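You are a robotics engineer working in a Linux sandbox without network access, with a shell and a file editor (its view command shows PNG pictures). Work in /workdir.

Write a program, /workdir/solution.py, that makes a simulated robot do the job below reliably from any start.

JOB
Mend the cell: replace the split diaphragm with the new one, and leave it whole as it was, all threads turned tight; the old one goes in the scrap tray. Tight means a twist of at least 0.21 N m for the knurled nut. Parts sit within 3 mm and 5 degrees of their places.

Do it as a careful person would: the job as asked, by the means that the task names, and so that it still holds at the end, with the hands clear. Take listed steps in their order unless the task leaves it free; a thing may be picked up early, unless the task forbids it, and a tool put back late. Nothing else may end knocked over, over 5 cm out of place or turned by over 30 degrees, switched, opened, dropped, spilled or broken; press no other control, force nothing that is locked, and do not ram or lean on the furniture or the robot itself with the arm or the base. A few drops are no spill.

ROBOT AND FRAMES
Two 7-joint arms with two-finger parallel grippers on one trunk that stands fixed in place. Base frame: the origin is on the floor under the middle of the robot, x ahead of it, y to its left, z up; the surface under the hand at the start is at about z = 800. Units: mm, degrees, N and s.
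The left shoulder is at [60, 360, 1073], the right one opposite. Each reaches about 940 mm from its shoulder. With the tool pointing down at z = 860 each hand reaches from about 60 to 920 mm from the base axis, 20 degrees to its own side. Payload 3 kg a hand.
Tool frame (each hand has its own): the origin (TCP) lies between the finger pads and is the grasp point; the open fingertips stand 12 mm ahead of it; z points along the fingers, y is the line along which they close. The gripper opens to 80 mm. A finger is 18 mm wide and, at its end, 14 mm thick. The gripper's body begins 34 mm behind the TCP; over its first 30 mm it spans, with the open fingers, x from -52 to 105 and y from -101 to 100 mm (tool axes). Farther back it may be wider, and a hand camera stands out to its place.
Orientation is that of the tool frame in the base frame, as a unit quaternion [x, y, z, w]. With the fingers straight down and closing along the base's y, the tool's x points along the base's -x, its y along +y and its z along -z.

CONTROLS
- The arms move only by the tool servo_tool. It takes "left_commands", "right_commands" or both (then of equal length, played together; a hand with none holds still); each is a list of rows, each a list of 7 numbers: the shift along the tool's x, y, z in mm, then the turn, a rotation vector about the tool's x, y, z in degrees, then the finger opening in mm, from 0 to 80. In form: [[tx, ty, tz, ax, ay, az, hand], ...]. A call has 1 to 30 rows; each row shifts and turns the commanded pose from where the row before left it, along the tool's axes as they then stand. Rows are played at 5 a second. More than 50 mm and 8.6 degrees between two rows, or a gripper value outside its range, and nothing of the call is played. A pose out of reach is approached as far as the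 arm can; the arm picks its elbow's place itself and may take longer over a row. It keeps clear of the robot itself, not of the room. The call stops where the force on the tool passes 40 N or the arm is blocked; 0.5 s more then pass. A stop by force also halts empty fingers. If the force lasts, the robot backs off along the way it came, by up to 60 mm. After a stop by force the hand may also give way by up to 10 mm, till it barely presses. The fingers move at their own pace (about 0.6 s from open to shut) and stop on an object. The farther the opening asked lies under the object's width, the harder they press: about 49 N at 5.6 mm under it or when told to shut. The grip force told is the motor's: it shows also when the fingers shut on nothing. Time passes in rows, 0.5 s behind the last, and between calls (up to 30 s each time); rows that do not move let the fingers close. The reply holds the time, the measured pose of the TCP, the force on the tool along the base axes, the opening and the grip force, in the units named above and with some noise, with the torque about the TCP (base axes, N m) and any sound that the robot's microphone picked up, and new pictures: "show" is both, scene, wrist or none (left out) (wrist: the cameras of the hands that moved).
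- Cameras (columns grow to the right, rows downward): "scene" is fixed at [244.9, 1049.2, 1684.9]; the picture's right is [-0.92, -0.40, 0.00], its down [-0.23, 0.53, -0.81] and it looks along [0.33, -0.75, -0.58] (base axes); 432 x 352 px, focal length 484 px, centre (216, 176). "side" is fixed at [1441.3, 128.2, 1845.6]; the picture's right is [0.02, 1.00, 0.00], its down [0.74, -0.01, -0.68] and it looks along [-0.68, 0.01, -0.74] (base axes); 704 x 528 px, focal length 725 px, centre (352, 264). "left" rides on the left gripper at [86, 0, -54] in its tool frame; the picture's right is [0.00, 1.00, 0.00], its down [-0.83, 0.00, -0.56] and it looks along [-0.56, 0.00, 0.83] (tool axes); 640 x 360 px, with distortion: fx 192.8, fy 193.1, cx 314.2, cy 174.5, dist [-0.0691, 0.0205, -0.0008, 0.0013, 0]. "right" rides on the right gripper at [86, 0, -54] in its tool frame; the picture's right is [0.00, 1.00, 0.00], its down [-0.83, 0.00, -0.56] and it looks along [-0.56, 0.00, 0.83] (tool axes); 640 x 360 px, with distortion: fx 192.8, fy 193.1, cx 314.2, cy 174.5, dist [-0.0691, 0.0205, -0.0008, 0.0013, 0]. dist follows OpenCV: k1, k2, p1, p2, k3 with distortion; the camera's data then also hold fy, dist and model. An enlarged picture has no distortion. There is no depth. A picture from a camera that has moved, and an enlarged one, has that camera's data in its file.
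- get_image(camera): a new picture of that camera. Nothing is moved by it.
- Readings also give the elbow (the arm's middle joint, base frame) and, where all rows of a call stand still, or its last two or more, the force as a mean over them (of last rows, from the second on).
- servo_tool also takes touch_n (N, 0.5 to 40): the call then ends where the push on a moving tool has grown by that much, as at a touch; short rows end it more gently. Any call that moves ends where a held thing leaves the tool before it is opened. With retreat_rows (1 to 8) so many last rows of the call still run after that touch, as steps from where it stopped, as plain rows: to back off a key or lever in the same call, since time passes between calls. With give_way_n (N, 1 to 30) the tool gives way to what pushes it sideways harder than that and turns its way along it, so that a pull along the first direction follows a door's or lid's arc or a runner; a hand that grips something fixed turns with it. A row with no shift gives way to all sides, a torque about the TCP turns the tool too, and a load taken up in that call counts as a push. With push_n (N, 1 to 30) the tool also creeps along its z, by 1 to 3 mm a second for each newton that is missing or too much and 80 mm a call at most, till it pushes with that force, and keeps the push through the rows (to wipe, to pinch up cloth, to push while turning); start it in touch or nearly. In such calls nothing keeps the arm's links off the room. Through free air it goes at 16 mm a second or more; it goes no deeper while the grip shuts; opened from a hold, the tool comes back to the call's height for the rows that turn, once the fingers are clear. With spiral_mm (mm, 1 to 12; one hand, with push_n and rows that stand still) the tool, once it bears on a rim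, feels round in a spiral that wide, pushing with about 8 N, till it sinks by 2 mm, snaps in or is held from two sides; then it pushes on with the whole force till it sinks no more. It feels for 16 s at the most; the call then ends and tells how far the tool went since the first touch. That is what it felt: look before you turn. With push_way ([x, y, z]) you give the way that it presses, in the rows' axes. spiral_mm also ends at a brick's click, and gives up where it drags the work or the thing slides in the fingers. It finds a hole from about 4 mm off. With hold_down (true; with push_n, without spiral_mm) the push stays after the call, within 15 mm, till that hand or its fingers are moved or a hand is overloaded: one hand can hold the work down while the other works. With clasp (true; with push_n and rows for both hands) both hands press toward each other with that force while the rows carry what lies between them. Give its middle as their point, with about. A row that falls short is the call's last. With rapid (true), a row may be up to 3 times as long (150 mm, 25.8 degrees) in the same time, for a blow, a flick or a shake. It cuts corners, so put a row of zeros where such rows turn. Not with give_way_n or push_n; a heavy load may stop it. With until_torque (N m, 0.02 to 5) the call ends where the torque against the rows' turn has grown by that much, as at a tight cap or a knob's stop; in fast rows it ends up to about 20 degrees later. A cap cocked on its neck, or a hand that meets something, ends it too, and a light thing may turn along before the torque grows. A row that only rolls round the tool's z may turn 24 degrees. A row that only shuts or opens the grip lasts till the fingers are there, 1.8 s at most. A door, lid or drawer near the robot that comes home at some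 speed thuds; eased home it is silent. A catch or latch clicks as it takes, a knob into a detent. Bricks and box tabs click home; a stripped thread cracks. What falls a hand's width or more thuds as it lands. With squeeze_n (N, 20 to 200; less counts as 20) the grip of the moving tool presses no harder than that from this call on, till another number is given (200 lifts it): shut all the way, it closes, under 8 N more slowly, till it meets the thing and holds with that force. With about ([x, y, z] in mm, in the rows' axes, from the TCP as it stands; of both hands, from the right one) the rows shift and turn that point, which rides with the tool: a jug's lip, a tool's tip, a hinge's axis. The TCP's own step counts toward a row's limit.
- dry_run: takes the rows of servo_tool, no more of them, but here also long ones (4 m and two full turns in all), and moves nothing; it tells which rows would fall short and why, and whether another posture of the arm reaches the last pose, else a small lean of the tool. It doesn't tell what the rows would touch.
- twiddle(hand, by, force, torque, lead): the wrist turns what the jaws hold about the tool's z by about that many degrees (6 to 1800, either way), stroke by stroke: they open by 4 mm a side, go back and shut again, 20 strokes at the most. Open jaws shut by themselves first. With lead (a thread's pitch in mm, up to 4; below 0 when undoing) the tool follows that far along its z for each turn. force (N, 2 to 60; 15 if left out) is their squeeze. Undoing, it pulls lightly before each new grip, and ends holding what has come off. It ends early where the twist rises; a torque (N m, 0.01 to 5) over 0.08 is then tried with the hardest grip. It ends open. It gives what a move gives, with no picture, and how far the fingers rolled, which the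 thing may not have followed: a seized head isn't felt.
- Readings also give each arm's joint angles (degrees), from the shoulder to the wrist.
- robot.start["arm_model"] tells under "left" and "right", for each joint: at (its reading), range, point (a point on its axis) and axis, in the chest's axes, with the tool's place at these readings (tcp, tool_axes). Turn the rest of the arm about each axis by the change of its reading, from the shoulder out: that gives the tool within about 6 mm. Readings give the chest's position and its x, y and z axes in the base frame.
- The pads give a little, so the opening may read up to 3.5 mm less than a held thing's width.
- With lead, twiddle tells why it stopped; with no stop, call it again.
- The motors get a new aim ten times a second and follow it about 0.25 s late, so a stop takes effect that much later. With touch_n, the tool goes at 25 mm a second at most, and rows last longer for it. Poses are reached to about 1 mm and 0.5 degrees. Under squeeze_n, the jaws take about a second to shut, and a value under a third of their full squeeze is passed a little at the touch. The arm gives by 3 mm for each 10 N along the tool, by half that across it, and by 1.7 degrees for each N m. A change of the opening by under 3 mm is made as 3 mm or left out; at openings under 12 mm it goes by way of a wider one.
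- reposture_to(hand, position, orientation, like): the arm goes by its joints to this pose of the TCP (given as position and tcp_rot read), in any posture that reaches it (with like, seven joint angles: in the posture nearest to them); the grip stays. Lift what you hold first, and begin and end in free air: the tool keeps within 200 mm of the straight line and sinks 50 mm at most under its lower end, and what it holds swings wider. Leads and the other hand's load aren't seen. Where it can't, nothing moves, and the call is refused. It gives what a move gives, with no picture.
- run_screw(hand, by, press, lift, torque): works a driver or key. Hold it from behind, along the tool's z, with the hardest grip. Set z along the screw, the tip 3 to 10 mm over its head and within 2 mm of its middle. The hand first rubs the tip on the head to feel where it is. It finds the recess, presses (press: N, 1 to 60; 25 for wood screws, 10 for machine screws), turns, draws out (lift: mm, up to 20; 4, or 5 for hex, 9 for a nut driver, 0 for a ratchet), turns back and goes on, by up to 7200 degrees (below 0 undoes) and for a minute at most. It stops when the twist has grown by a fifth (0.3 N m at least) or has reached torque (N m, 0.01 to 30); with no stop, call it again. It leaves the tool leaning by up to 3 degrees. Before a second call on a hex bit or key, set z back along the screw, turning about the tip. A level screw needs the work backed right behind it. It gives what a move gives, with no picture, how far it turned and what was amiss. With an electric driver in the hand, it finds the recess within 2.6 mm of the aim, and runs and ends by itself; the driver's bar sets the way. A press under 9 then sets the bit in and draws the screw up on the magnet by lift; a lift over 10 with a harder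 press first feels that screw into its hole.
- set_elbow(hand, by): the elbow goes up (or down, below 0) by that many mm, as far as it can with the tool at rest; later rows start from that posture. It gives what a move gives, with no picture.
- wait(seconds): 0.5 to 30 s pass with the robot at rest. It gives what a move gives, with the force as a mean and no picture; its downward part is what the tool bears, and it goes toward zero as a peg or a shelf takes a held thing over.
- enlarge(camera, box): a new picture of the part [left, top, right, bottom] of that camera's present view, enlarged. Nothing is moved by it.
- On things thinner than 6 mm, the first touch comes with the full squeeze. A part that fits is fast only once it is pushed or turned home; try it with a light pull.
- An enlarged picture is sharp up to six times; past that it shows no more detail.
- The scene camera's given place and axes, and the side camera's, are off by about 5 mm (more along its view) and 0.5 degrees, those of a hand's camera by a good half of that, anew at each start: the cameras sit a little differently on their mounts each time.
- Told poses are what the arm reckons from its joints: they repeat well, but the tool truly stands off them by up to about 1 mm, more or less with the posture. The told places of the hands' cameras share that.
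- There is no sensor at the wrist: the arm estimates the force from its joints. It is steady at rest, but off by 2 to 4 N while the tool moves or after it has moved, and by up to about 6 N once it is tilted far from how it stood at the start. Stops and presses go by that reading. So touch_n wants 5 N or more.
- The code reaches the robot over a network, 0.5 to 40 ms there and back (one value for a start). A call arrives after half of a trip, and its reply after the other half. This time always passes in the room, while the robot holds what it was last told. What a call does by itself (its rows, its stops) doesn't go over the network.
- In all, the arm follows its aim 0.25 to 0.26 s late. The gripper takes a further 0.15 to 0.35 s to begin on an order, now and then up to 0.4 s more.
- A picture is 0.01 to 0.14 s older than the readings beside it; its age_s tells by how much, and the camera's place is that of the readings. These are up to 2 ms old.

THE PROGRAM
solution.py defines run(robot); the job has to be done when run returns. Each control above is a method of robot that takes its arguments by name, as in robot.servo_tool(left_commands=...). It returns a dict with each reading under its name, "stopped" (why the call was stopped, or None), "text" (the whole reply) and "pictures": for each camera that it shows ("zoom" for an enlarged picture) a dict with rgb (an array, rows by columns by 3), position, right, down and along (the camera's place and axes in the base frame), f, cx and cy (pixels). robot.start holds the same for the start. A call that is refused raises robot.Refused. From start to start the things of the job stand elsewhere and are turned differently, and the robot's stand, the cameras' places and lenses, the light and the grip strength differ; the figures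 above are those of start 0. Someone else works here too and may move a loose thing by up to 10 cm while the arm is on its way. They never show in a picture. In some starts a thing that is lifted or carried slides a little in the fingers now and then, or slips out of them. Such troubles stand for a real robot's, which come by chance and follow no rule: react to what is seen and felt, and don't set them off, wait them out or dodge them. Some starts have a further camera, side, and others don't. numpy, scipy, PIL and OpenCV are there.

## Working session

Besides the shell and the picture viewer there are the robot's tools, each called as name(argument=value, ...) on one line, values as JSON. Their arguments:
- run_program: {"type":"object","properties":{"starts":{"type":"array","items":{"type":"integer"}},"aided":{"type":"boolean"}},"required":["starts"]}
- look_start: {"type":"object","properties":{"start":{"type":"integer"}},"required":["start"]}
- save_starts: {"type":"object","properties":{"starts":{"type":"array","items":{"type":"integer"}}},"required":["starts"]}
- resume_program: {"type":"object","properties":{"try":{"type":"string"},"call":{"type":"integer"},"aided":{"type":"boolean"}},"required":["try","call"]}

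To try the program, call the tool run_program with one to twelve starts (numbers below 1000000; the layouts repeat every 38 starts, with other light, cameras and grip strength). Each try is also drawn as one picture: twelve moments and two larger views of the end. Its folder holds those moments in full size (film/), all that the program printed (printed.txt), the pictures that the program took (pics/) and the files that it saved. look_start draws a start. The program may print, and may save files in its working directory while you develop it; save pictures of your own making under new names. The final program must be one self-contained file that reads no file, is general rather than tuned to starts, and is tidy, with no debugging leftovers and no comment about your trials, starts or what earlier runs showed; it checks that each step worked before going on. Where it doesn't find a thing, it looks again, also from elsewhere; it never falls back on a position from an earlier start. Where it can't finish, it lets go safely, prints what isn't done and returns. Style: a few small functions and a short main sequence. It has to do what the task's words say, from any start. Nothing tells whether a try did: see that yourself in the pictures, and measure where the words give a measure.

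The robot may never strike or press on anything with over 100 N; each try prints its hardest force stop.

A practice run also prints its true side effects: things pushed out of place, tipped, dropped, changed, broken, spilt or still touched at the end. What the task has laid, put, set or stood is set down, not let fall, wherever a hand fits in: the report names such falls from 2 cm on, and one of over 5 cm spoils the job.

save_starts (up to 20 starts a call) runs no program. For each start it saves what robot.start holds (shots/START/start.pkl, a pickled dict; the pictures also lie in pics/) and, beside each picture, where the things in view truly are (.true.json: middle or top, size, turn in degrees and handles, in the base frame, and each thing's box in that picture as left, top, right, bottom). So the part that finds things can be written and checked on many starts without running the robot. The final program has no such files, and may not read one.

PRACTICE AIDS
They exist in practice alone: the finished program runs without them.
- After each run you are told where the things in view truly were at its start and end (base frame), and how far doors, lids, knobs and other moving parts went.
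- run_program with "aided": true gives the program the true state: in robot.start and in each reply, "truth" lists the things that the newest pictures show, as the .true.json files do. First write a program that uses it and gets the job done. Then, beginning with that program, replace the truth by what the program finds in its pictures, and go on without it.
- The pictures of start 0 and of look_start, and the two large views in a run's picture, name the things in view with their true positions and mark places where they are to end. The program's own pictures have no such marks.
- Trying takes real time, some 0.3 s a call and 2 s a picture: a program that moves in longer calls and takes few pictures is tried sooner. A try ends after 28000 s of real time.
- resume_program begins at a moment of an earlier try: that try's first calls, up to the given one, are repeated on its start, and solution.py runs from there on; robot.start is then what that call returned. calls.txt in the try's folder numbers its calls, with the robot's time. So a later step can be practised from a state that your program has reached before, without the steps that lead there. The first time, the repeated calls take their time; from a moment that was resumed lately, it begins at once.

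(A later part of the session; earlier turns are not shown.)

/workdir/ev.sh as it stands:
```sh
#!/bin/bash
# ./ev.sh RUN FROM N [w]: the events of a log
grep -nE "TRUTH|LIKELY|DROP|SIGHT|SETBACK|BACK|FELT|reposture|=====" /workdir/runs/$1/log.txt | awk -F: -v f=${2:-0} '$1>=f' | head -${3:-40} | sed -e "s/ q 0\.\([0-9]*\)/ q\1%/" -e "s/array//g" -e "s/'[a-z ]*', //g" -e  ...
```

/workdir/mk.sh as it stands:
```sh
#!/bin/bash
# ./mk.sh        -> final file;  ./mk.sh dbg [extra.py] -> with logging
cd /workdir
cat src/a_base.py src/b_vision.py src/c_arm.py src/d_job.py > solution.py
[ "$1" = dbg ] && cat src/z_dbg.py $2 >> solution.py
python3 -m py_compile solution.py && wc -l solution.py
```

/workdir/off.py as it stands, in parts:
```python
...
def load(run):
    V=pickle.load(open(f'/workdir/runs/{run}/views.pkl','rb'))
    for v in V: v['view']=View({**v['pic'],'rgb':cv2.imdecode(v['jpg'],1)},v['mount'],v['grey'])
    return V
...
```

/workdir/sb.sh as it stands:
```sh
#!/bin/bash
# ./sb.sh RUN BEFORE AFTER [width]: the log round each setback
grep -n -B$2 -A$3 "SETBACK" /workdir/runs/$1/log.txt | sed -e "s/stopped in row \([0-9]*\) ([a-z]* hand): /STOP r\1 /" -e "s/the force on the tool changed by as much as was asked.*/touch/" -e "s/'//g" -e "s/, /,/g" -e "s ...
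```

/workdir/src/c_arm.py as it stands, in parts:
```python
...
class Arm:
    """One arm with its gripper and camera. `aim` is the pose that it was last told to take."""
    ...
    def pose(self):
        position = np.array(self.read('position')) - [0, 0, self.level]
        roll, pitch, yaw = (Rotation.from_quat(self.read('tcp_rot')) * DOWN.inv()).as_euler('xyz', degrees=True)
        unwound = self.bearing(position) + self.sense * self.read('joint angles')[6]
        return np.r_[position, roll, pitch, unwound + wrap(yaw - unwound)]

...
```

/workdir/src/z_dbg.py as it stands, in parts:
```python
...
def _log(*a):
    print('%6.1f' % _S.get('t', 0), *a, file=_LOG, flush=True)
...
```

```bash
cd /workdir && for f in runs/0[012]*/log.txt; do grep -B2 -H "slipped out" $f | sed -e "s/ T \[[^]]*\]//" -e "s/ j \[[^]]*\]//" -e "s/, /,/g; s/runs.//; s/.log.txt//" | cut -c1-190; done | head -70
```

```text
013_start0- 452.9   #259 l 1 {'squeeze_n': 45} p [782.9,151.6,896.0] F [2.0,0.1,0.9] o 26.1 49.3  
013_start0- 455.0   #260 l 9 {'touch_n': 32} p [782.4,151.4,927.1] F [-0.5,-1.0,0.1] o 16.2 0.1 stopped in row 8 (left hand): the held thing left the tool; the commanded pose is now the  
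013_start0: 455.0 SETBACK the nut slipped out of the fingers
013_start12- 404.3   #213 l 10 {'touch_n': 8} p [631.3,66.3,869.1] F [-1.3,0.3,-0.4] o 44.1 5.1 stopped in row 6 (left hand): the force on the tool changed by as much as was asked; the c 
013_start12- 406.8   #214 l 10 {'touch_n': 25} p [631.6,66.6,864.5] F [-1.0,0.4,0.4] o 54.3 0.1 stopped in row 10 (left hand): the force on the tool changed by as much as was asked; the  
013_start12: 406.8 SETBACK the new diaphragm slipped out of the fingers
013_start23- 461.2   #263 l 1 {'squeeze_n': 45} p [676.6,230.2,895.8] F [0.3,-1.0,0.6] o 27.0 41.3  
013_start23- 462.8   #264 l 9 {'touch_n': 32} p [677.1,230.6,922.0] F [-0.9,-0.4,-0.2] o 18.4 0.2 stopped in row 6 (left hand): the held thing left the tool; the commanded pose is now the  
013_start23: 462.8 SETBACK the nut slipped out of the fingers
016_start2- 579.6   #326 l 1 {'squeeze_n': 45} p [597.3,364.5,823.4] F [0.4,-1.5,1.5] o 26.4 39.5  
016_start2- 581.1   #327 l 9 {'touch_n': 20} p [597.3,363.9,849.2] F [0.4,-2.7,-2.6] o 18.8 0.0 stopped in row 6 (left hand): the held thing left the tool; the commanded pose is now the  
016_start2: 581.1 SETBACK the nut slipped out of the fingers
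016_start9- 480.7   #269 l 9 {'touch_n': 20} p [499.3,0.3,849.6] F [-1.2,0.5,0.8] o 45.5 3.4  
016_start9- 483.5   #270 l 14 {} p [714.1,39.5,931.3] F [0.3,0.5,1.2] o 44.5 0.0 stopped in row 11 (left hand): the held thing left the tool; the commanded pose is now the 
016_start9: 483.5 SETBACK the new diaphragm slipped out of the fingers
018_start46- 369.6   #187 r 9 {'touch_n': 20} p [641.2,109.4,898.1] F [0.4,1.4,-1.7] o 52.2 44.7  
018_start46- 372.4   #188 r 16 {} p [611.9,-136.9,990.4] F [1.1,0.4,0.9] o 42.5 0.0 stopped in row 11 (right hand): the held thing left the tool; the commanded pose is now th ['heard: thud']
018_start46: 372.4 SETBACK the split diaphragm slipped out of the fingers
018_start50- 412.3   #213 l 4 {'touch_n': 8} p [632.6,67.4,884.2] F [0.7,-0.5,0.9] o 51.4 1.4  
018_start50- 413.4   #214 l 3 {'touch_n': 8} p [632.6,67.3,875.4] F [1.1,0.6,0.8] o 51.4 0.6  
018_start50: 413.4 SETBACK the new diaphragm slipped out of the fingers
018_start65- 398.1   #206 r 9 {'touch_n': 20} p [819.5,-62.4,851.3] F [1.8,-0.3,0.4] o 51.8 0.7  
018_start65- 401.6   #207 r 14 {} p [497.9,-2.0,851.1] F [0.3,0.9,2.5] o 51.6 0.5  
018_start65: 401.6 SETBACK the new diaphragm slipped out of the fingers
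018_start70- 310.3   #155 l 12 {} p [718.6,60.7,896.7] F [-0.7,1.3,-1.3] o 26.4 33.5  
018_start70- 312.2   #156 l 6 {'touch_n': 10} p [718.5,60.7,917.2] F [-2.6,2.1,-0.4] o 18.3 0.0 stopped in row 6 (left hand): the held thing left the tool; the commanded pose is now the  
018_start70: 312.2 SETBACK the nut slipped out of the fingers
--
018_start70- 399.6 ===== lay the nut aside call 202
018_start70- 402.6   #203 l 12 {'rapid': True} p [581.9,250.0,854.6] F [0.6,-1.4,0.7] o 18.3 0.1 stopped in row 12 (left hand): the held thing left the tool; the commanded pose is now the 
018_start70: 402.6 SETBACK the nut slipped out of the fingers
--
018_start70- 441.0   #229 l 9 {'touch_n': 20} p [741.4,109.1,918.0] F [0.8,1.1,-1.8] o 47.6 34.6  
018_start70- 443.1   #230 l 11 {} p [752.7,288.6,918.0] F [-0.1,0.2,-1.1] o 39.1 0.0 stopped in row 8 (left hand): the held thing left the tool; the commanded pose is now the  
018_start70: 443.1 SETBACK the flange slipped out of the fingers
--
018_start70- 555.6   #296 l 9 {'touch_n': 20} p [500.0,-0.8,849.9] F [-0.9,1.2,-0.8] o 51.6 1.4  
018_start70- 559.0   #297 l 14 {} p [742.0,109.3,897.9] F [0.6,2.1,2.2] o 51.6 0.6  
018_start70: 559.0 SETBACK the new diaphragm slipped out of the fingers
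018_start71- 418.5   #218 l 1 {'squeeze_n': 45} p [767.0,152.2,814.8] F [0.1,-0.8,-0.2] o 49.6 2.5  
018_start71- 420.8   #219 l 9 {'touch_n': 20} p [767.6,152.1,849.8] F [-0.7,3.0,-0.7] o 52.2 0.1  
018_start71: 420.8 SETBACK the new diaphragm slipped out of the fingers
018_start74- 387.6   #207 l 4 {'touch_n': 8} p [657.9,10.3,884.9] F [1.9,0.2,0.1] o 51.5 1.5  
018_start74- 388.8   #208 l 3 {'touch_n': 8} p [657.3,10.9,877.5] F [2.0,0.4,0.7] o 51.5 0.1  
018_start74: 388.8 SETBACK the new diaphragm slipped out of the fingers
--
018_start74- 430.1   #236 l 9 {'touch_n': 20} p [568.4,151.7,858.4] F [1.1,0.5,-1.0] o 27.0 28.1  
018_start74- 432.2   #237 l 12 {'rapid': True} p [679.1,46.2,932.9] F [0.4,0.4,0.1] o 18.9 0.1 stopped in row 8 (left hand): the held thing left the tool; the commanded pose is now the  
018_start74: 432.2 SETBACK the nut slipped out of the fingers
--
018_start74- 522.3   #298 l 1 {'squeeze_n': 25} p [712.1,15.2,893.6] F [1.1,0.4,0.4] o 26.0 22.7  
018_start74- 525.2   #299 l 12 {} p [712.2,14.3,893.9] F [0.8,-0.7,1.5] o 17.1 3.9 stopped in row 12 (left hand): the held thing left the tool; the commanded pose is now the 
018_start74: 525.2 SETBACK the nut slipped out of the fingers
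018_start76- 224.5 ===== lay the nut aside call 112
018_start76- 227.3   #113 l 11 {'rapid': True} p [589.2,254.8,855.4] F [-0.3,-0.2,1.8] o 18.1 0.0 stopped in row 11 (left hand): the held thing left the tool; the commanded pose is now the 
018_start76: 227.3 SETBACK the nut slipped out of the fingers
020_start46- 234.9 ===== lay the nut aside call 114
020_start46- 237.6   #115 l 14 {'rapid': True} p [591.3,329.6,910.2] F [0.5,1.3,-1.0] o 18.1 0.1 stopped in row 11 (left hand): the held thing left the tool; the commanded pose is now the ['
020_start46: 237.6 SETBACK the nut slipped out of the fingers
022_start8- 141.4 ===== get it call 71
022_start8- 143.7   #72 l 16 {'rapid': True} p [626.5,202.4,930.5] F [-0.1,-0.3,-0.6] o 18.2 0.1 stopped in row 7 (left hand): the held thing left the tool; the commanded pose is now the  ['
022_start8: 143.7 SETBACK the nut slipped out of the fingers
```

```bash
cd /workdir && cat > exp_slip.py <<'E'

# experiment: let go of things on purpose on the way, to practise the recovery
_play = Arm.play
def _play2(s, rows, **o):
    rows = np.array(rows, float); rng = _S.setdefault('rng', np.random.default_rng(int(s.grey.sum() * 77 + s.aim[0] * 1000)))
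    way = np.cumsum(np.linalg.norm(rows[:, :3], axis=1)); at = rng.exponential(650)
    if s.load and way[-1] > 18 and at < way[-1] and o.get('touch_n') in (None, 10, 20) and _S.get('slips', 0) < 6:
        _S['slips'] = _S.get('slips', 0) + 1
        k = int(np.searchsorted(way, at)); rows = rows[:k + 1]; rows[max(0, k - 1):, 6] = s.load.width + 6
        _play(s, np.vstack([rows, [0, 0, 0, 0, 0, 0, s.load.width + 6]])[:30], **o)
        _log('DROP', s.load.name, 'at', s.pose()[:3] - np.r_[_S['bench'].cell[:2], 0])
        _play(s, [[0, 0, -12, 0, 0, 0, s.load.width + 6]]); _play(s, [[0, 0, 0, 0, 0, 0, s.gap]]); s.reading['stopped'] = 'let go on purpose'
    else: _play(s, rows, **o)
Arm.play = _play2
E
./mk.sh dbg exp_slip.py
```

```text
1310 solution.py
```

run_program(starts=[1,3,9,10,14,17,20,27,29,30,34,37], aided=true)

```text
start 1: the program ran to its end; ended at 671 s after 346 calls; force stops 1, the hardest at 40 N; side effects: none; picture: runs/023_start1/film.png
truly, at the start (base frame, mm): new diaphragm middle [594.0, -94.0, 805.0], turned 33.0 degrees; clamp flange middle [661.0, 33.0, 869.0], turned -92.0 degrees; knurled nut middle [702.0, 32.0, 876.0], turned -92.0 degrees; knurled nut middle [619.0, -12.0, 876.0], turned -92.0 degrees; knurled nut middle [623.0, 82.0, 876.0], turned -92.0 degrees; split diaphragm middle [648.0, 34.0, 852.0], turned -92.0 degrees; scrap tray top [614.0, -295.0, 803.0], turned -92.0 degrees; scrap tray middle [614.0, -295.0, 815.0], turned -92.0 degrees; leaflet middle [927.0, 103.0, 933.0], turned -96.0 degrees
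truly, at the end (base frame, mm): new diaphragm middle [647.0, 34.0, 852.0], turned 111.0 degrees; clamp flange middle [464.0, -12.0, 810.0], turned 156.0 degrees; knurled nut middle [721.0, 157.0, 813.0], turned -41.0 degrees; knurled nut middle [638.0, 184.0, 810.0], turned -159.0 degrees; knurled nut middle [567.0, 184.0, 810.0], turned -137.0 degrees; split diaphragm middle [615.0, -296.0, 809.0], turned -96.0 degrees; scrap tray top [614.0, -295.0, 803.0], turned -92.0 degrees; retest tray middle [550.0, -608.0, 817.0], turned -94.0 degrees
truly, parts that move: lab balance tare button slides from 0 (shut) to 2 (open) mm: -0 at the start, -0 to -0 on the way, -0 at the end; lab balance side door slides from 0 (shut) to 108 (open) mm: 0 at the start, 0 to 0 on the way, 0 at the end
A try to lay the nut aside failed: the nut slipped out of the fingers.
A try to lift the flange off failed: the flange slipped out of the fingers.
A try to lift the flange off failed: the flange slipped out of the fingers.
A try to fit the flange failed: the flange slipped out of the fingers.
A try to fit the flange failed: the flange cannot be brought to its place in this grip.
A try to fit the flange failed: the flange cannot be brought to its place in this grip.
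A try to fit the flange failed: the flange cannot be brought to its place in this grip.
A try to fit the flange failed: the flange cannot be brought to its place in this grip.
A try to fit the flange failed: the flange cannot be brought to its place in this grip.
A try to fit the flange failed: the flange cannot be brought to its place in this grip.
Not done: fit the flange, and all steps after it.

start 3: the program ran to its end; ended at 594 s after 314 calls; force stops 0; side effects: none; picture: runs/023_start3/film.png
truly, at the start (base frame, mm): new diaphragm middle [616.0, -128.0, 805.0], turned 7.0 degrees; clamp flange middle [669.0, 28.0, 869.0], turned -93.0 degrees; knurled nut middle [709.0, 26.0, 876.0], turned -93.0 degrees; knurled nut middle [626.0, -16.0, 876.0], turned -93.0 degrees; knurled nut middle [631.0, 77.0, 876.0], turned -93.0 degrees; split diaphragm middle [655.0, 29.0, 852.0], turned -93.0 degrees; scrap tray top [616.0, -299.0, 803.0], turned -93.0 degrees; scrap tray middle [616.0, -299.0, 815.0], turned -93.0 degrees
truly, at the end (base frame, mm): new diaphragm middle [655.0, 29.0, 852.0], turned 64.0 degrees; clamp flange middle [473.0, -11.0, 810.0], turned 149.0 degrees; knurled nut middle [792.0, 416.0, 810.0], turned -68.0 degrees; knurled nut middle [626.0, 191.0, 810.0], turned -146.0 degrees; knurled nut middle [565.0, 179.0, 810.0], turned -138.0 degrees; split diaphragm middle [614.0, -301.0, 809.0], turned -91.0 degrees; scrap tray top [616.0, -299.0, 803.0], turned -93.0 degrees; retest tray middle [547.0, -611.0, 817.0], turned -95.0 degrees
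truly, parts that move: lab balance tare button slides from 0 (shut) to 2 (open) mm: -0 at the start, -0 to -0 on the way, -0 at the end
A try to lay the nut aside failed: the nut slipped out of the fingers.
A try to fit the new diaphragm failed: the new diaphragm does not go home.
A try to fit the flange failed: the flange slipped out of the fingers.
A try to fit the flange failed: the flange slipped out of the fingers.
A try to fit the flange failed: the flange cannot be brought to its place in this grip.
A try to fit the flange failed: the flange cannot be brought to its place in this grip.
A try to fit the flange failed: the flange cannot be brought to its place in this grip.
A try to fit the flange failed: the flange cannot be brought to its place in this grip.
A try to fit the flange failed: the flange cannot be brought to its place in this grip.
Not done: fit the flange, and all steps after it.

start 9: the program ran to its end; ended at 1438 s after 767 calls; force stops 0; side effects: none; picture: runs/023_start9/film.png
truly, at the start (base frame, mm): new diaphragm middle [784.0, -139.0, 805.0], turned 30.0 degrees; clamp flange middle [763.0, 44.0, 869.0], turned -93.0 degrees; knurled nut middle [804.0, 42.0, 876.0], turned -93.0 degrees; knurled nut middle [720.0, -1.0, 876.0], turned -93.0 degrees; knurled nut middle [725.0, 93.0, 876.0], turned -93.0 degrees; split diaphragm middle [750.0, 45.0, 852.0], turned -93.0 degrees; scrap tray top [712.0, -284.0, 803.0], turned -93.0 degrees; scrap tray middle [712.0, -284.0, 815.0], turned -93.0 degrees
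truly, at the end (base frame, mm): new diaphragm middle [749.0, 45.0, 852.0], turned 83.0 degrees; clamp flange middle [763.0, 43.0, 869.0], turned -93.0 degrees; knurled nut middle [804.0, 42.0, 876.0], turned 14.0 degrees; knurled nut middle [720.0, -1.0, 876.0], turned -113.0 degrees; knurled nut middle [725.0, 93.0, 876.0], turned -63.0 degrees; split diaphragm middle [713.0, -284.0, 809.0], turned -98.0 degrees; scrap tray top [712.0, -284.0, 803.0], turned -93.0 degrees; retest tray middle [644.0, -596.0, 817.0], turned -95.0 degrees
A try to lay the nut aside failed: the nut slipped out of the fingers.
A try to lift the flange off failed: the flange slipped out of the fingers.
A try to fit the flange failed: the flange slipped out of the fingers.
A try to fit the flange failed: the flange is not where it was expected.
A try to screw a nut on failed: the nut slipped out of the fingers.
A try to screw a nut on failed: the nut slipped out of the fingers.
A try to screw a nut on failed: the nut slipped out of the fingers.
The cell is mended.

start 10: the program ran to its end; ended at 581 s after 307 calls; force stops 0; side effects: none; picture: runs/023_start10/film.png
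truly, at the start (base frame, mm): new diaphragm middle [767.0, -14.0, 805.0], turned -69.0 degrees; clamp flange middle [663.0, 67.0, 869.0], turned -87.0 degrees; knurled nut middle [704.0, 69.0, 876.0], turned -87.0 degrees; knurled nut middle [625.0, 18.0, 876.0], turned -87.0 degrees; knurled nut middle [621.0, 112.0, 876.0], turned -87.0 degrees; split diaphragm middle [650.0, 66.0, 852.0], turned -87.0 degrees; scrap tray top [646.0, -264.0, 803.0], turned -87.0 degrees; scrap tray middle [646.0, -264.0, 815.0], turned -87.0 degrees
truly, at the end (base frame, mm): new diaphragm middle [490.0, 46.0, 805.0], turned 162.0 degrees; clamp flange middle [698.0, 316.0, 810.0], turned -36.0 degrees; knurled nut middle [571.0, 216.0, 810.0], turned -135.0 degrees; knurled nut middle [589.0, 287.0, 810.0], turned -115.0 degrees; knurled nut middle [640.0, 216.0, 810.0], turned -157.0 degrees; split diaphragm middle [647.0, -265.0, 809.0], turned -90.0 degrees; scrap tray top [646.0, -264.0, 803.0], turned -87.0 degrees; retest tray middle [610.0, -581.0, 817.0], turned -89.0 degrees
truly, parts that move: lab balance tare button slides from 0 (shut) to 2 (open) mm: -0 at the start, -0 to -0 on the way, -0 at the end
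A try to fit the new diaphragm failed: the new diaphragm does not come free.
A try to fit the new diaphragm failed: the new diaphragm slipped out of the fingers.
A try to fit the new diaphragm failed: the new diaphragm slipped out of the fingers.
A try to fit the new diaphragm failed: the new diaphragm is not where it was expected.
A try to fit the new diaphragm failed: the new diaphragm sat badly in the fingers.
A try to fit the new diaphragm failed: the new diaphragm does not go home.
A try to fit the new diaphragm failed: the new diaphragm sat badly in the fingers.
Not done: fit the new diaphragm, and all steps after it.

start 14: the program ran to its end; ended at 566 s after 289 calls; force stops 0; side effects: none; picture: runs/023_start14/film.png
truly, at the start (base frame, mm): new diaphragm middle [512.0, -9.0, 805.0], turned -49.0 degrees; clamp flange middle [663.0, 250.0, 869.0], turned -85.0 degrees; knurled nut middle [704.0, 254.0, 876.0], turned -85.0 degrees; knurled nut middle [627.0, 200.0, 876.0], turned -85.0 degrees; knurled nut middle [619.0, 294.0, 876.0], turned -85.0 degrees; split diaphragm middle [650.0, 249.0, 852.0], turned -85.0 degrees; scrap tray top [723.0, 47.0, 803.0], turned -6.0 degrees; scrap tray middle [723.0, 47.0, 815.0], turned -6.0 degrees; retest tray middle [637.0, -399.0, 817.0], turned -87.0 degrees
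truly, at the end (base frame, mm): 
A try to lay the nut aside failed: the nut slipped out of the fingers.
A try to undo a nut failed: the nut slipped out of the fingers.
A try to fit the new diaphragm failed: the new diaphragm sat badly in the fingers.
A try to screw a nut on failed: the nut slipped out of the fingers.
A try to screw a nut on failed: no hand gets at the nut.
A try to screw a nut on failed: no hand gets at the nut.
A try to screw a nut on failed: no hand gets at the nut.
A try to screw a nut on failed: no hand gets at the nut.
A try to screw a nut on failed: no hand gets at the nut.
A try to screw a nut on failed: no hand gets at the nut.
Not done: screw a nut on, and all steps after it.

start 17: the program ran to its end; ended at 939 s after 518 calls; force stops 0; side effects: none; picture: runs/023_start17/film.png
truly, at the start (base frame, mm): new diaphragm middle [792.0, 136.0, 805.0], turned 148.0 degrees; clamp flange middle [780.0, 270.0, 869.0], turned -85.0 degrees; knurled nut middle [820.0, 274.0, 876.0], turned -85.0 degrees; knurled nut middle [744.0, 220.0, 876.0], turned -85.0 degrees; knurled nut middle [736.0, 313.0, 876.0], turned -85.0 degrees; split diaphragm middle [766.0, 269.0, 852.0], turned -85.0 degrees; scrap tray top [668.0, -7.0, 803.0], turned 10.0 degrees; scrap tray middle [668.0, -7.0, 815.0], turned 10.0 degrees; retest tray middle [752.0, -380.0, 817.0], turned -87.0 degrees
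truly, at the end (base frame, mm): new diaphragm middle [767.0, 268.0, 852.0], turned 84.0 degrees; clamp flange middle [780.0, 270.0, 869.0], turned -85.0 degrees; knurled nut middle [820.0, 274.0, 876.0], turned -59.0 degrees; knurled nut middle [744.0, 220.0, 876.0], turned -13.0 degrees; knurled nut middle [736.0, 313.0, 876.0], turned -36.0 degrees; split diaphragm middle [667.0, -9.0, 809.0], turned -108.0 degrees; scrap tray top [665.0, -13.0, 803.0], turned 10.0 degrees
A try to lay the nut aside failed: the nut slipped out of the fingers.
A try to lay the nut aside failed: the nut slipped out of the fingers.
A try to scrap the split diaphragm failed: the split diaphragm slipped out of the fingers.
A try to fit the new diaphragm failed: the new diaphragm slipped out of the fingers.
The cell is mended.

start 20: the program ran to its end; ended at 1003 s after 527 calls; force stops 0; side effects: none; picture: runs/023_start20/film.png
truly, at the start (base frame, mm): new diaphragm middle [683.0, 108.0, 805.0], turned 130.0 degrees; clamp flange middle [761.0, 234.0, 869.0], turned -88.0 degrees; knurled nut middle [802.0, 235.0, 876.0], turned -88.0 degrees; knurled nut middle [723.0, 185.0, 876.0], turned -88.0 degrees; knurled nut middle [719.0, 279.0, 876.0], turned -88.0 degrees; scrap tray top [813.0, 44.0, 803.0], turned -6.0 degrees; scrap tray middle [813.0, 44.0, 815.0], turned -6.0 degrees; retest tray middle [706.0, -414.0, 817.0], turned -90.0 degrees
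truly, at the end (base frame, mm): new diaphragm middle [748.0, 233.0, 852.0], turned 58.0 degrees; clamp flange middle [762.0, 234.0, 869.0], turned -87.0 degrees; knurled nut middle [802.0, 235.0, 876.0], turned 157.0 degrees; knurled nut middle [723.0, 185.0, 876.0], turned -53.0 degrees; knurled nut middle [719.0, 279.0, 876.0], turned -63.0 degrees; split diaphragm middle [815.0, 45.0, 809.0], turned -124.0 degrees; scrap tray top [814.0, 43.0, 803.0], turned -5.0 degrees
truly, parts that move: lab balance tare button slides from 0 (shut) to 2 (open) mm: -0 at the start, -0 to -0 on the way, -0 at the end
A try to lay the nut aside failed: the nut slipped out of the fingers.
A try to lay the nut aside failed: the nut slipped out of the fingers.
A try to lift the flange off failed: the flange slipped out of the fingers.
The cell is mended.

start 27: the program ran to its end; ended at 1140 s after 590 calls; force stops 0; side effects: none; picture: runs/023_start27/film.png
truly, at the start (base frame, mm): new diaphragm middle [820.0, -61.0, 805.0], turned 1.0 degrees; clamp flange middle [746.0, 68.0, 869.0], turned -88.0 degrees; knurled nut middle [787.0, 70.0, 876.0], turned -88.0 degrees; knurled nut middle [708.0, 20.0, 876.0], turned -88.0 degrees; knurled nut middle [704.0, 113.0, 876.0], turned -88.0 degrees; split diaphragm middle [733.0, 67.0, 852.0], turned -88.0 degrees; scrap tray top [726.0, -263.0, 803.0], turned -88.0 degrees; scrap tray middle [726.0, -263.0, 815.0], turned -88.0 degrees
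truly, at the end (base frame, mm): new diaphragm middle [733.0, 68.0, 852.0], turned 6.0 degrees; clamp flange middle [746.0, 68.0, 869.0], turned -88.0 degrees; knurled nut middle [787.0, 70.0, 876.0], turned -68.0 degrees; knurled nut middle [708.0, 20.0, 876.0], turned -123.0 degrees; knurled nut middle [704.0, 113.0, 876.0], turned -72.0 degrees; split diaphragm middle [725.0, -262.0, 809.0], turned -42.0 degrees; scrap tray top [726.0, -263.0, 803.0], turned -88.0 degrees; retest tray middle [688.0, -580.0, 817.0], turned -90.0 degrees
truly, parts that move: lab balance tare button slides from 0 (shut) to 2 (open) mm: -0 at the start, -0 to -0 on the way, -0 at the end
A try to lay the nut aside failed: the nut slipped out of the fingers.
A try to lay the nut aside failed: the nut slipped out of the fingers.
A try to scrap the split diaphragm failed: the split diaphragm slipped out of the fingers.
A try to fit the new diaphragm failed: the new diaphragm slipped out of the fingers.
A try to fit the new diaphragm failed: the new diaphragm slipped out of the fingers.
A try to fit the new diaphragm failed: the new diaphragm slipped out of the fingers.
The cell is mended.

start 29: the program ran to its end; ended at 2871 s after 1022 calls; force stops 0; side effects: none; picture: runs/023_start29/film.png
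truly, at the start (base frame, mm): new diaphragm middle [719.0, 19.0, 805.0], turned 24.0 degrees; clamp flange middle [766.0, 174.0, 869.0], turned -91.0 degrees; knurled nut middle [807.0, 173.0, 876.0], turned -91.0 degrees; knurled nut middle [725.0, 128.0, 876.0], turned -91.0 degrees; knurled nut middle [726.0, 221.0, 876.0], turned -91.0 degrees; split diaphragm middle [753.0, 174.0, 852.0], turned -91.0 degrees; scrap tray top [727.0, -155.0, 803.0], turned -91.0 degrees; scrap tray middle [727.0, -155.0, 815.0], turned -91.0 degrees
truly, at the end (base frame, mm): new diaphragm middle [752.0, 174.0, 852.0], turned 89.0 degrees; clamp flange middle [765.0, 174.0, 869.0], turned -91.0 degrees; knurled nut middle [807.0, 173.0, 876.0], turned 0.0 degrees; knurled nut middle [725.0, 128.0, 876.0], turned 146.0 degrees; knurled nut middle [726.0, 221.0, 876.0], turned -99.0 degrees; split diaphragm middle [728.0, -154.0, 809.0], turned -116.0 degrees; scrap tray top [728.0, -155.0, 803.0], turned -91.0 degrees; retest tray middle [672.0, -470.0, 817.0], turned -93.0 degrees
truly, parts that move: lab balance tare button slides from 0 (shut) to 2 (open) mm: -0 at the start, -0 to -0 on the way, -0 at the end; lab balance side door slides from 0 (shut) to 108 (open) mm: 0 at the start, 0 to 0 on the way, 0 at the end; main bench left top drawer slides from 0 (shut) to 360 (open) mm: 0 at the start, 0 to 0 on the way, 0 at the end
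A try to lay the nut aside failed: the nut slipped out of the fingers.
A try to lay the nut aside failed: the nut slipped out of the fingers.
A try to lay the nut aside failed: the nut slipped out of the fingers.
A try to lay the nut aside failed: the nut is nowhere to be seen.
A try to lay the nut aside failed: the nut is nowhere to be seen.
A try to lay the nut aside failed: the nut is nowhere to be seen.
A try to screw a nut on failed: the nut slipped out of the fingers.
A try to screw a nut on failed: the nut slipped out of the fingers.
A try to screw a nut on failed: the fingers missed the nut.
A try to screw a nut on failed: the nut slipped out of the fingers.
The cell is mended.

start 30: the program ran to its end; ended at 1351 s after 611 calls; force stops 0; side effects: diaphragm split is still touched; picture: runs/023_start30/film.png
truly, at the start (base frame, mm): new diaphragm middle [607.0, 58.0, 805.0], turned 33.0 degrees; clamp flange middle [738.0, 80.0, 869.0], turned -96.0 degrees; knurled nut middle [779.0, 76.0, 876.0], turned -96.0 degrees; knurled nut middle [693.0, 39.0, 876.0], turned -96.0 degrees; knurled nut middle [704.0, 131.0, 876.0], turned -96.0 degrees; split diaphragm middle [725.0, 82.0, 852.0], turned -96.0 degrees; scrap tray top [668.0, -244.0, 803.0], turned -96.0 degrees; scrap tray middle [668.0, -244.0, 815.0], turned -96.0 degrees
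truly, at the end (base frame, mm): new diaphragm middle [607.0, 58.0, 805.0], turned 33.0 degrees; clamp flange middle [470.0, 21.0, 810.0], turned 96.0 degrees; knurled nut middle [626.0, 233.0, 810.0], turned -131.0 degrees; knurled nut middle [584.0, 172.0, 810.0], turned -137.0 degrees; knurled nut middle [694.0, 243.0, 810.0], turned -152.0 degrees; split diaphragm middle [419.0, -129.0, 1091.0], turned 11.0 degrees; scrap tray top [668.0, -244.0, 803.0], turned -96.0 degrees; scrap tray middle [668.0, -244.0, 815.0], turned -96.0 degrees
truly, parts that move: lab balance tare button slides from 0 (shut) to 2 (open) mm: -0 at the start, -0 to -0 on the way, -0 at the end; lab balance side door slides from 0 (shut) to 108 (open) mm: 0 at the start, 0 to 0 on the way, 0 at the end
A try to lift the flange off failed: the flange slipped out of the fingers.
A try to lift the flange off failed: the flange slipped out of the fingers.
A try to lift the flange off failed: the flange is nowhere to be seen.
A try to lift the flange off failed: the flange is nowhere to be seen.
A try to scrap the split diaphragm failed: the split diaphragm slipped out of the fingers.
A try to scrap the split diaphragm failed: it found no way there; nothing moved.
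A try to scrap the split diaphragm failed: it found no way there; nothing moved.
A try to scrap the split diaphragm failed: it found no way there; nothing moved.
A try to scrap the split diaphragm failed: it found no way there; nothing moved.
A try to scrap the split diaphragm failed: it found no way there; nothing moved.
A try to scrap the split diaphragm failed: it found no way there; nothing moved.
A try to take the hands away failed: it found no way there; nothing moved.
A try to take the hands away failed: it found no way there; nothing moved.
A try to take the hands away failed: it found no way there; nothing moved.
A try to take the hands away failed: it found no way there; nothing moved.
A try to take the hands away failed: it found no way there; nothing moved.
A try to take the hands away failed: it found no way there; nothing moved.
A try to take the hands away failed: it found no way there; nothing moved.
Not done: scrap the split diaphragm, and all steps after it.

start 34: the program ran to its end; ended at 1167 s after 595 calls; force stops 0; side effects: diaphragm split was dropped, not set down; picture: runs/023_start34/film.png
truly, at the start (base frame, mm): new diaphragm middle [468.0, 223.0, 805.0], turned 172.0 degrees; clamp flange middle [662.0, 214.0, 869.0], turned -89.0 degrees; knurled nut middle [703.0, 215.0, 876.0], turned -89.0 degrees; knurled nut middle [623.0, 166.0, 876.0], turned -89.0 degrees; knurled nut middle [621.0, 260.0, 876.0], turned -89.0 degrees; split diaphragm middle [649.0, 214.0, 852.0], turned -89.0 degrees; scrap tray top [563.0, -83.0, 803.0], turned -141.0 degrees; scrap tray middle [563.0, -83.0, 815.0], turned -141.0 degrees; retest tray middle [593.0, -433.0, 817.0], turned -91.0 degrees; lab balance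 tare button middle [815.0, -478.0, 861.0], slid to -0.0 (shut 0.0, open 2.0)
truly, at the end (base frame, mm): new diaphragm middle [650.0, 214.0, 852.0], turned -174.0 degrees; clamp flange middle [663.0, 214.0, 869.0], turned -89.0 degrees; knurled nut middle [703.0, 215.0, 876.0], turned -51.0 degrees; knurled nut middle [623.0, 166.0, 876.0], turned -95.0 degrees; knurled nut middle [621.0, 260.0, 876.0], turned -27.0 degrees; split diaphragm middle [562.0, -78.0, 809.0], turned -160.0 degrees; scrap tray top [563.0, -77.0, 803.0], turned -141.0 degrees; retest tray middle [593.0, -433.0, 817.0], turned -91.0 degrees
truly, parts that move: lab balance tare button slides from 0 (shut) to 2 (open) mm: -0 at the start, -0 to -0 on the way, -0 at the end
A try to lay the nut aside failed: the nut slipped out of the fingers.
A try to lay the nut aside failed: the nut slipped out of the fingers.
A try to lay the nut aside failed: the nut slipped out of the fingers.
A try to scrap the split diaphragm failed: the split diaphragm slipped out of the fingers.
A try to screw a nut on failed: the nut slipped out of the fingers.
A try to screw a nut on failed: the nut is not where it was expected.
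A try to screw a nut on failed: the nut slipped out of the fingers.
The cell is mended.

start 37: the program ran to its end; ended at 814 s after 395 calls; force stops 0; side effects: none; picture: runs/023_start37/film.png
truly, at the start (base frame, mm): new diaphragm middle [604.0, -85.0, 805.0], turned -174.0 degrees; clamp flange middle [745.0, -4.0, 869.0], turned -96.0 degrees; knurled nut middle [786.0, -9.0, 876.0], turned -96.0 degrees; knurled nut middle [700.0, -46.0, 876.0], turned -96.0 degrees; knurled nut middle [711.0, 46.0, 876.0], turned -96.0 degrees; split diaphragm middle [732.0, -3.0, 852.0], turned -96.0 degrees; scrap tray top [704.0, -287.0, 803.0], turned 12.0 degrees; scrap tray middle [704.0, -287.0, 815.0], turned 12.0 degrees
truly, at the end (base frame, mm): new diaphragm middle [604.0, -85.0, 805.0], turned -174.0 degrees; clamp flange middle [407.0, -44.0, 810.0], turned 112.0 degrees; knurled nut middle [633.0, 148.0, 810.0], turned -32.0 degrees; knurled nut middle [591.0, 87.0, 810.0], turned -147.0 degrees; knurled nut middle [702.0, 157.0, 810.0], turned -152.0 degrees; split diaphragm middle [402.0, -112.0, 805.0], turned -165.0 degrees; scrap tray top [704.0, -287.0, 803.0], turned 12.0 degrees; retest tray middle [591.0, -636.0, 817.0], turned -98.0 degrees
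truly, parts that move: lab balance tare button slides from 0 (shut) to 2 (open) mm: -0 at the start, -0 to -0 on the way, -0 at the end
A try to lift the flange off failed: the flange slipped out of the fingers.
A try to lift the flange off failed: something is in the way of the flange.
A try to scrap the split diaphragm failed: the split diaphragm slipped out of the fingers.
A try to scrap the split diaphragm failed: the fingers missed the split diaphragm.
A try to scrap the split diaphragm failed: the split diaphragm slipped out of the fingers.
A try to scrap the split diaphragm failed: something is in the way of the split diaphragm.
A try to scrap the split diaphragm failed: the split diaphragm has moved.
A try to scrap the split diaphragm failed: something is in the way of the split diaphragm.
A try to scrap the split diaphragm failed: the split diaphragm has moved.
Not done: scrap the split diaphragm, and all steps after it.
```

```bash
cd /workdir && ./ev.sh 023_start1 0 400 | grep -n "" | sed -n '/lift the flange/,$p' | cut -d: -f2- | head -60; grep -n "STOP\|stopped" runs/023_start1/log.txt | grep -v "as much as was asked" | cut -c1-330
```

```text
176: 352 ===== lift the flange off call 170
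179: 356 SIGHT #173 flange 1 near [648 34 879] -> OK mid [648 34 868] tilt [0 -128] yaw -3 q60% e11 [[661,33,869],0]
186: 366 DROP flange at [-11 45 917]
189: 368 SETBACK the flange slipped out of the fingers
193: 373 TRUTH [[658,51,877],16]
194: 373 LIKELY #185 flange [[586,-81,810],[991,-147,810],[1039,-438,810]]
197: 379 SIGHT #189 flange 2 near [586 -81 817] -> NONE mid [585 -93 820] tilt [18 -4] yaw -15 q23% e6 rival 37 5 []
201: 396 SIGHT #194 flange 2 near [991 -147 817] -> NONE mid [1002 -125 832] tilt [18 34] yaw -50 q9% e2 rival 22 2 []
204: 405 SIGHT #198 flange 2 near [1039 -438 817] -> NONE mid [1060 -440 806] tilt [40 36] yaw -32 q7% e2 rival 41 1 []
207: 417 TRUTH [[658,51,877],16]
208: 417 LIKELY #201 flange [[721,73,810],[967,476,810],[655,52,865]]
211: 424 SIGHT #205 flange 2 near [721 73 817] -> NONE mid [716 93 805] tilt [40 175] yaw -70 q13% e4 rival 29 3 []
214: 432 SIGHT #209 flange 2 near [967 476 817] -> NONE mid [963 498 807] tilt [40 119] yaw 8 q8% e2 rival 42 2 []
217: 440 SIGHT #213 flange 2 near [655 52 872] -> OK mid [645 52 878] tilt [16 114] yaw -3 q76% e20 rival 11 7 [[658,51,877],16]
221: 447 SIGHT #217 flange 1 near [646 49 888] -> OK mid [645 52 878] tilt [16 114] yaw -2 q72% e14 [[658,51,877],16]
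236: 476 TRUTH [[424,-31,810],0]
237: 476 LIKELY #232 flange [[586,-87,810],[424,-19,810],[583,-1,865]]
240: 482 SIGHT #236 flange 2 near [586 -87 817] -> NONE mid [585 -93 819] tilt [17 1] yaw -134 q25% e7 rival 34 5 []
244: 491 SIGHT #241 flange 2 near [424 -19 817] -> OK mid [431 -19 806] tilt [6 -178] yaw -118 q63% e17 rival 38 8 [[424,-31,810],0]
247: 497 SIGHT #244 flange 1 near [432 -19 816] -> OK mid [431 -19 808] tilt [6 172] yaw -118 q62% e12 [[424,-31,810],0]
254: 507 DROP flange at [-183 11 880]
257: 509 SETBACK the flange slipped out of the fingers
261: 514 TRUTH [[452,21,810],0]
262: 514 LIKELY #256 flange [[588,-85,810],[451,35,810],[432,-417,810]]
265: 520 SIGHT #260 flange 2 near [588 -85 817] -> NONE mid [585 -92 820] tilt [13 11] yaw -133 q22% e6 rival 34 5 []
269: 530 SIGHT #265 flange 2 near [451 35 817] -> OK mid [457 33 803] tilt [9 -171] yaw -111 q61% e16 rival 22 12 [[452,21,810],0]
270: 530 ===== scrap the split diaphragm call 265
274: 545 SIGHT #269 split diaphragm 1 near [648 34 858] -> OK mid [648 34 853] tilt [1 -126] yaw -2 q91% e8 [[648,34,852],0]
282: 562 SIGHT #278 split diaphragm 1 near [614 -295 849] -> OK mid [615 -294 843] tilt [0 -55] yaw 49 q90% e7 [[615,-296,843],0]
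287: 568 SIGHT #283 split diaphragm 1 near [614 -295 814] -> OK mid [615 -295 810] tilt [1 -141] yaw 49 q84% e7 [[615,-296,809],0]
289: 570 ===== fit the new diaphragm call 285
293: 582 SIGHT #289 new diaphragm 1 near [594 -93 811] -> OK mid [594 -93 805] tilt [1 122] yaw 118 q93% e8 [[594,-94,805],0]
300: 594 SIGHT #296 new diaphragm 1 near [648 34 893] -> OK mid [649 34 888] tilt [1 53] yaw -5 q93% e7 [[648,34,889],0]
308: 605 SIGHT #304 new diaphragm 1 near [648 34 858] -> OK mid [648 33 852] tilt [0 147] yaw -5 q85% e7 [[647,34,852],0]
314: 613 FELT [648 34 858] 0 [648 33 857 0 0 -5]
315: 613 SIGHT #310 new diaphragm 1 near [648 33 857] -> OK mid [648 33 852] tilt [1 149] yaw -5 q84% e7 [[647,34,852],0]
316: 613 ===== fit the flange call 310
319: 617 SIGHT #313 flange 1 near [458 33 814] -> OK mid [458 33 804] tilt [10 -168] yaw -111 q55% e10 [[452,21,810],0]
325: 626 DROP flange at [-187 -0 850]
328: 627 SETBACK the flange slipped out of the fingers
332: 633 TRUTH [[453,22,810],0]
333: 633 LIKELY #324 flange [[451,34,810],[1116,475,810],[616,34,865]]
337: 640 SIGHT #329 flange 2 near [451 34 817] -> OK mid [458 34 806] tilt [6 -171] yaw -112 q63% e17 rival 23 9 [[453,22,810],0]
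341: 647 SIGHT #333 flange 1 near [459 34 816] -> OK mid [457 34 808] tilt [6 177] yaw -112 q61% e12 [[453,22,810],0]
347: 656 SETBACK the flange cannot be brought to its place in this grip
348: 656 SETBACK the flange cannot be brought to its place in this grip
349: 656 SETBACK the flange cannot be brought to its place in this grip
350: 656 SETBACK the flange cannot be brought to its place in this grip
351: 656 SETBACK the flange cannot be brought to its place in this grip
352: 656 SETBACK the flange cannot be brought to its place in this grip
354: 658 SIGHT #340 flange 1 near [470 0 856] -> OK mid [470 -0 847] tilt [0 -89] yaw -115 q63% e12 [[464,-12,847],0]
359: 665 SIGHT #345 flange 1 near [470 0 821] -> OK mid [470 -0 810] tilt [0 158] yaw -114 q79% e15 [[464,-12,810],0]
322: 622.9   #316 l 2 {'touch_n': 8} p [460.3, 34.6, 821.9] F [-1.9, 0.1, -0.3] T [-0.02, -0.27, -0.02] o 61.6 0.0 j [18, 22, 20, 133, -16, 27, 12] stopped in row 2 (left hand): the force on the tool passed its limit at 40 N (the readings ['stops so far: 1, the hardest at 40 N']
```

```bash
cd /workdir && ./sb.sh 023_start3 9 0 230 | sed -n '/does not go home/{x;p;x;p};H;$!d' | tail -14; echo; ./ev.sh 023_start10 0 400 | sed -n '/fit the new/,$p'; ./sb.sh 023_start10 4 0 210 | head -12
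```

```text
73- 149.6 #73 l 1 {} p [645.0,93.0,943.3] F [-0.1,-1.9,-1.8] o 33.2 0.1 j [30,24,-6,104,3,52,49] 
74- 150.8 #74 l 1 {} p [644.9,93.0,943.5] F [-0.2,-2.0,-1.7] o 18.0 0.0 j [30,24,-6,104,3,52,49] 
75: 150.8 SETBACK the nut slipped out of the fingers
--
219- 431.9 #213 l 9 {touch_n: 20} p [615.3,-129.6,851.2] F [1.2,-0.4,-1.0] o 44.0 4.7 j [36,50,8,77,-7,54,-14] 
220- 435.6 #214 l 16 {} p [656.1,28.0,897.3] F [0.3,-1.6,-0.4] o 44.0 4.5 j [31,34,-2,96,2,50,23] 
221- 435.6 SIGHT #215 new diaphragm 1 near [655.55 28.56 893. ] -> OK mid [655.76 27.93 887.1 ] tilt [ 0. -148.] yaw -5 q88% e7 [(new diaph,[655.0,28.0,887.0],0)]
222- 437.1 #216 l 4 {touch_n: 8} p [655.8,27.9,885.0] F [-2.4,-1.5,0.9] o 44.0 4.9 j [31,36,-2,96,2,49,23] 
223- 438.2 #217 l 3 {touch_n: 8} p [655.7,29.1,876.5] F [-0.3,-4.1,0.7] o 44.0 4.4 j [31,36,-2,96,2,48,23] 
224- 439.1 #218 l 2 {touch_n: 8} p [656.1,28.7,872.7] F [0.2,-1.9,-0.1] o 44.0 4.8 j [31,37,-2,96,2,48,23] 
225- 440.6 #219 l 10 {touch_n: 8} p [656.5,28.7,870.5] F [-1.5,-3.3,-0.2] o 44.0 5.2 j [31,37,-2,96,2,47,23] STOP r5 touch
226- 442.6 #220 l 11 {touch_n: 25} p [657.4,28.6,868.0] F [0.1,-1.0,2.8] o 43.4 32.9 j [31,37,-2,96,2,47,23] STOP r7 touch
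227- 444.6 #221 l 7 {touch_n: 32} p [656.3,28.5,896.7] F [-0.4,-1.4,-0.4] o 45.6 3.8 j [31,34,-2,96,2,50,23] 
228: 444.6 SETBACK the new diaphragm does not go home

205: 399 ===== fit the new diaphragm call 201
209: 411 SIGHT #205 new diaphragm 1 near [766 -13 811] -> OK mid [766 -13 805] tilt [1 -25] yaw 123 q88% e7 [[767,-14,805],0]
216: 419 SETBACK the new diaphragm does not come free
219: 422 SIGHT #214 new diaphragm 1 near [766 -13 811] -> OK mid [767 -13 805] tilt [1 -27] yaw 123 q89% e7 [[767,-13,805],0]
226: 431 DROP new diaphragm at [115 -78 870]
229: 433 SETBACK the new diaphragm slipped out of the fingers
233: 440 TRUTH [[768,-13,805],0,[647,-265,809],0]
234: 440 LIKELY #226 new diaphragm [[764,-13,805],[1040,-269,805],[1034,261,805]]
238: 448 SIGHT #231 new diaphragm 2 near [764 -13 807] -> OK mid [767 -13 805] tilt [0 124] yaw 32 q95% e11 rival 57 6 [[768,-13,805],0]
241: 455 SIGHT #234 new diaphragm 1 near [767 -13 811] -> OK mid [767 -13 805] tilt [0 27] yaw 32 q90% e7 [[768,-13,805],0]
248: 468 SIGHT #241 new diaphragm 1 near [650 66 893] -> OK mid [650 67 887] tilt [2 -94] yaw -2 q91% e7 [[650,66,887],0]
251: 472 DROP new diaphragm at [-137 -18 930]
254: 474 SETBACK the new diaphragm slipped out of the fingers
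258: 479 TRUTH [[502,24,805],180,[647,-265,809],0]
259: 479 LIKELY #249 new diaphragm [[498,24,805],[690,304,805],[633,64,860]]
262: 485 SIGHT #253 new diaphragm 2 near [498 24 807] -> OK mid [501 24 806] tilt [1 134] yaw 154 q93% e11 rival 55 9 [[502,24,805],180]
265: 493 SIGHT #256 new diaphragm 1 near [501 24 811] -> NONE mid [503 21 808] tilt [1 135] yaw 154 q13% e1 []
266: 493 SETBACK the new diaphragm is not where it was expected
270: 498 TRUTH [[452,0,805],180,[647,-265,809],0]
271: 498 LIKELY #260 new diaphragm [[449,0,805],[629,58,860],[1008,351,805]]
274: 504 SIGHT #264 new diaphragm 2 near [449 0 807] -> OK mid [451 0 806] tilt [1 131] yaw 154 q93% e11 rival 28 10 [[452,0,805],180]
277: 513 SIGHT #267 new diaphragm 1 near [452 -0 811] -> OK mid [452 -0 806] tilt [1 146] yaw 154 q93% e7 [[452,0,805],180]
284: 526 SIGHT #274 new diaphragm 1 near [650 66 893] -> OK mid [650 65 888] tilt [0 -140] yaw -3 q75% e6 [[651,65,888],180]
286: 530 SIGHT #276 new diaphragm 1 near [490 46 846] -> OK mid [490 46 841] tilt [0 -174] yaw -36 q92% e7 [[490,46,842],180]
291: 537 SIGHT #281 new diaphragm 1 near [490 46 811] -> OK mid [490 46 806] tilt [1 153] yaw -36 q91% e7 [[490,46,805],180]
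292: 537 SETBACK the new diaphragm sat badly in the fingers
295: 540 SIGHT #284 new diaphragm 1 near [490 46 811] -> OK mid [490 46 806] tilt [1 150] yaw -36 q89% e7 [[490,46,805],180]
302: 552 SIGHT #291 new diaphragm 1 near [650 66 893] -> OK mid [650 66 886] tilt [1 136] yaw -57 q86% e7 [[650,66,886],180]
309: 562 SETBACK the new diaphragm does not go home
311: 565 SIGHT #299 new diaphragm 1 near [650 66 893] -> OK mid [649 66 892] tilt [1 160] yaw 3 q81% e7 [[649,66,892],180]
313: 569 SIGHT #301 new diaphragm 1 near [490 46 846] -> OK mid [490 46 840] tilt [0 14] yaw -36 q84% e7 [[489,46,840],179]
318: 575 SIGHT #306 new diaphragm 1 near [490 46 811] -> OK mid [489 46 806] tilt [1 153] yaw -36 q91% e7 [[490,46,805],180]
319: 575 SETBACK the new diaphragm sat badly in the fingers
212- 416.1 #208 l 2 {touch_n: 8} p [765.8,-12.4,814.7] F [-0.4,0.2,2.2] o 67.8 0.2 j [37,64,-16,58,18,54,-187] 
213- 417.8 #209 l 1 {squeeze_n: 45} p [765.8,-12.5,814.9] F [-0.4,0.1,2.3] o 45.8 3.9 j [37,64,-16,58,18,54,-187] 
214- 418.4 #210 l 9 {touch_n: 20} p [765.8,-12.5,819.8] F [1.4,-1.5,1.3] o 45.0 3.9 j [37,64,-16,58,18,54,-187] STOP r2 the held thing left the tool; the commanded pose is now the 
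215- 419.5 #211 l 1 {} p [765.7,-12.4,819.7] F [0.1,-1.4,0.3] o 62.7 0.1 j [37,64,-16,58,18,54,-187] 
216: 419.5 SETBACK the new diaphragm does not come free
--
225- 431.9 #220 l 2 {rapid: True} p [765.8,-12.4,870.8] F [-1.0,1.0,0.5] o 60.5 0.1 j [37,59,-16,60,16,57,-187] 
226- 431.9 DROP new diaphragm at [115.59 -78.89 870.7 ]
227- 432.6 #221 l 1 {} p [764.2,-12.0,882.0] F [-0.8,-0.1,1.3] o 60.5 0.1 j [37,57,-16,61,16,58,-187] 
228- 433.7 #222 l 1 {} p [764.1,-11.9,882.3] F [0.0,1.6,0.8] o 44.5 0.1 j [38,57,-16,62,16,57,-187] 
229: 433.7 SETBACK the new diaphragm slipped out of the fingers
--
```

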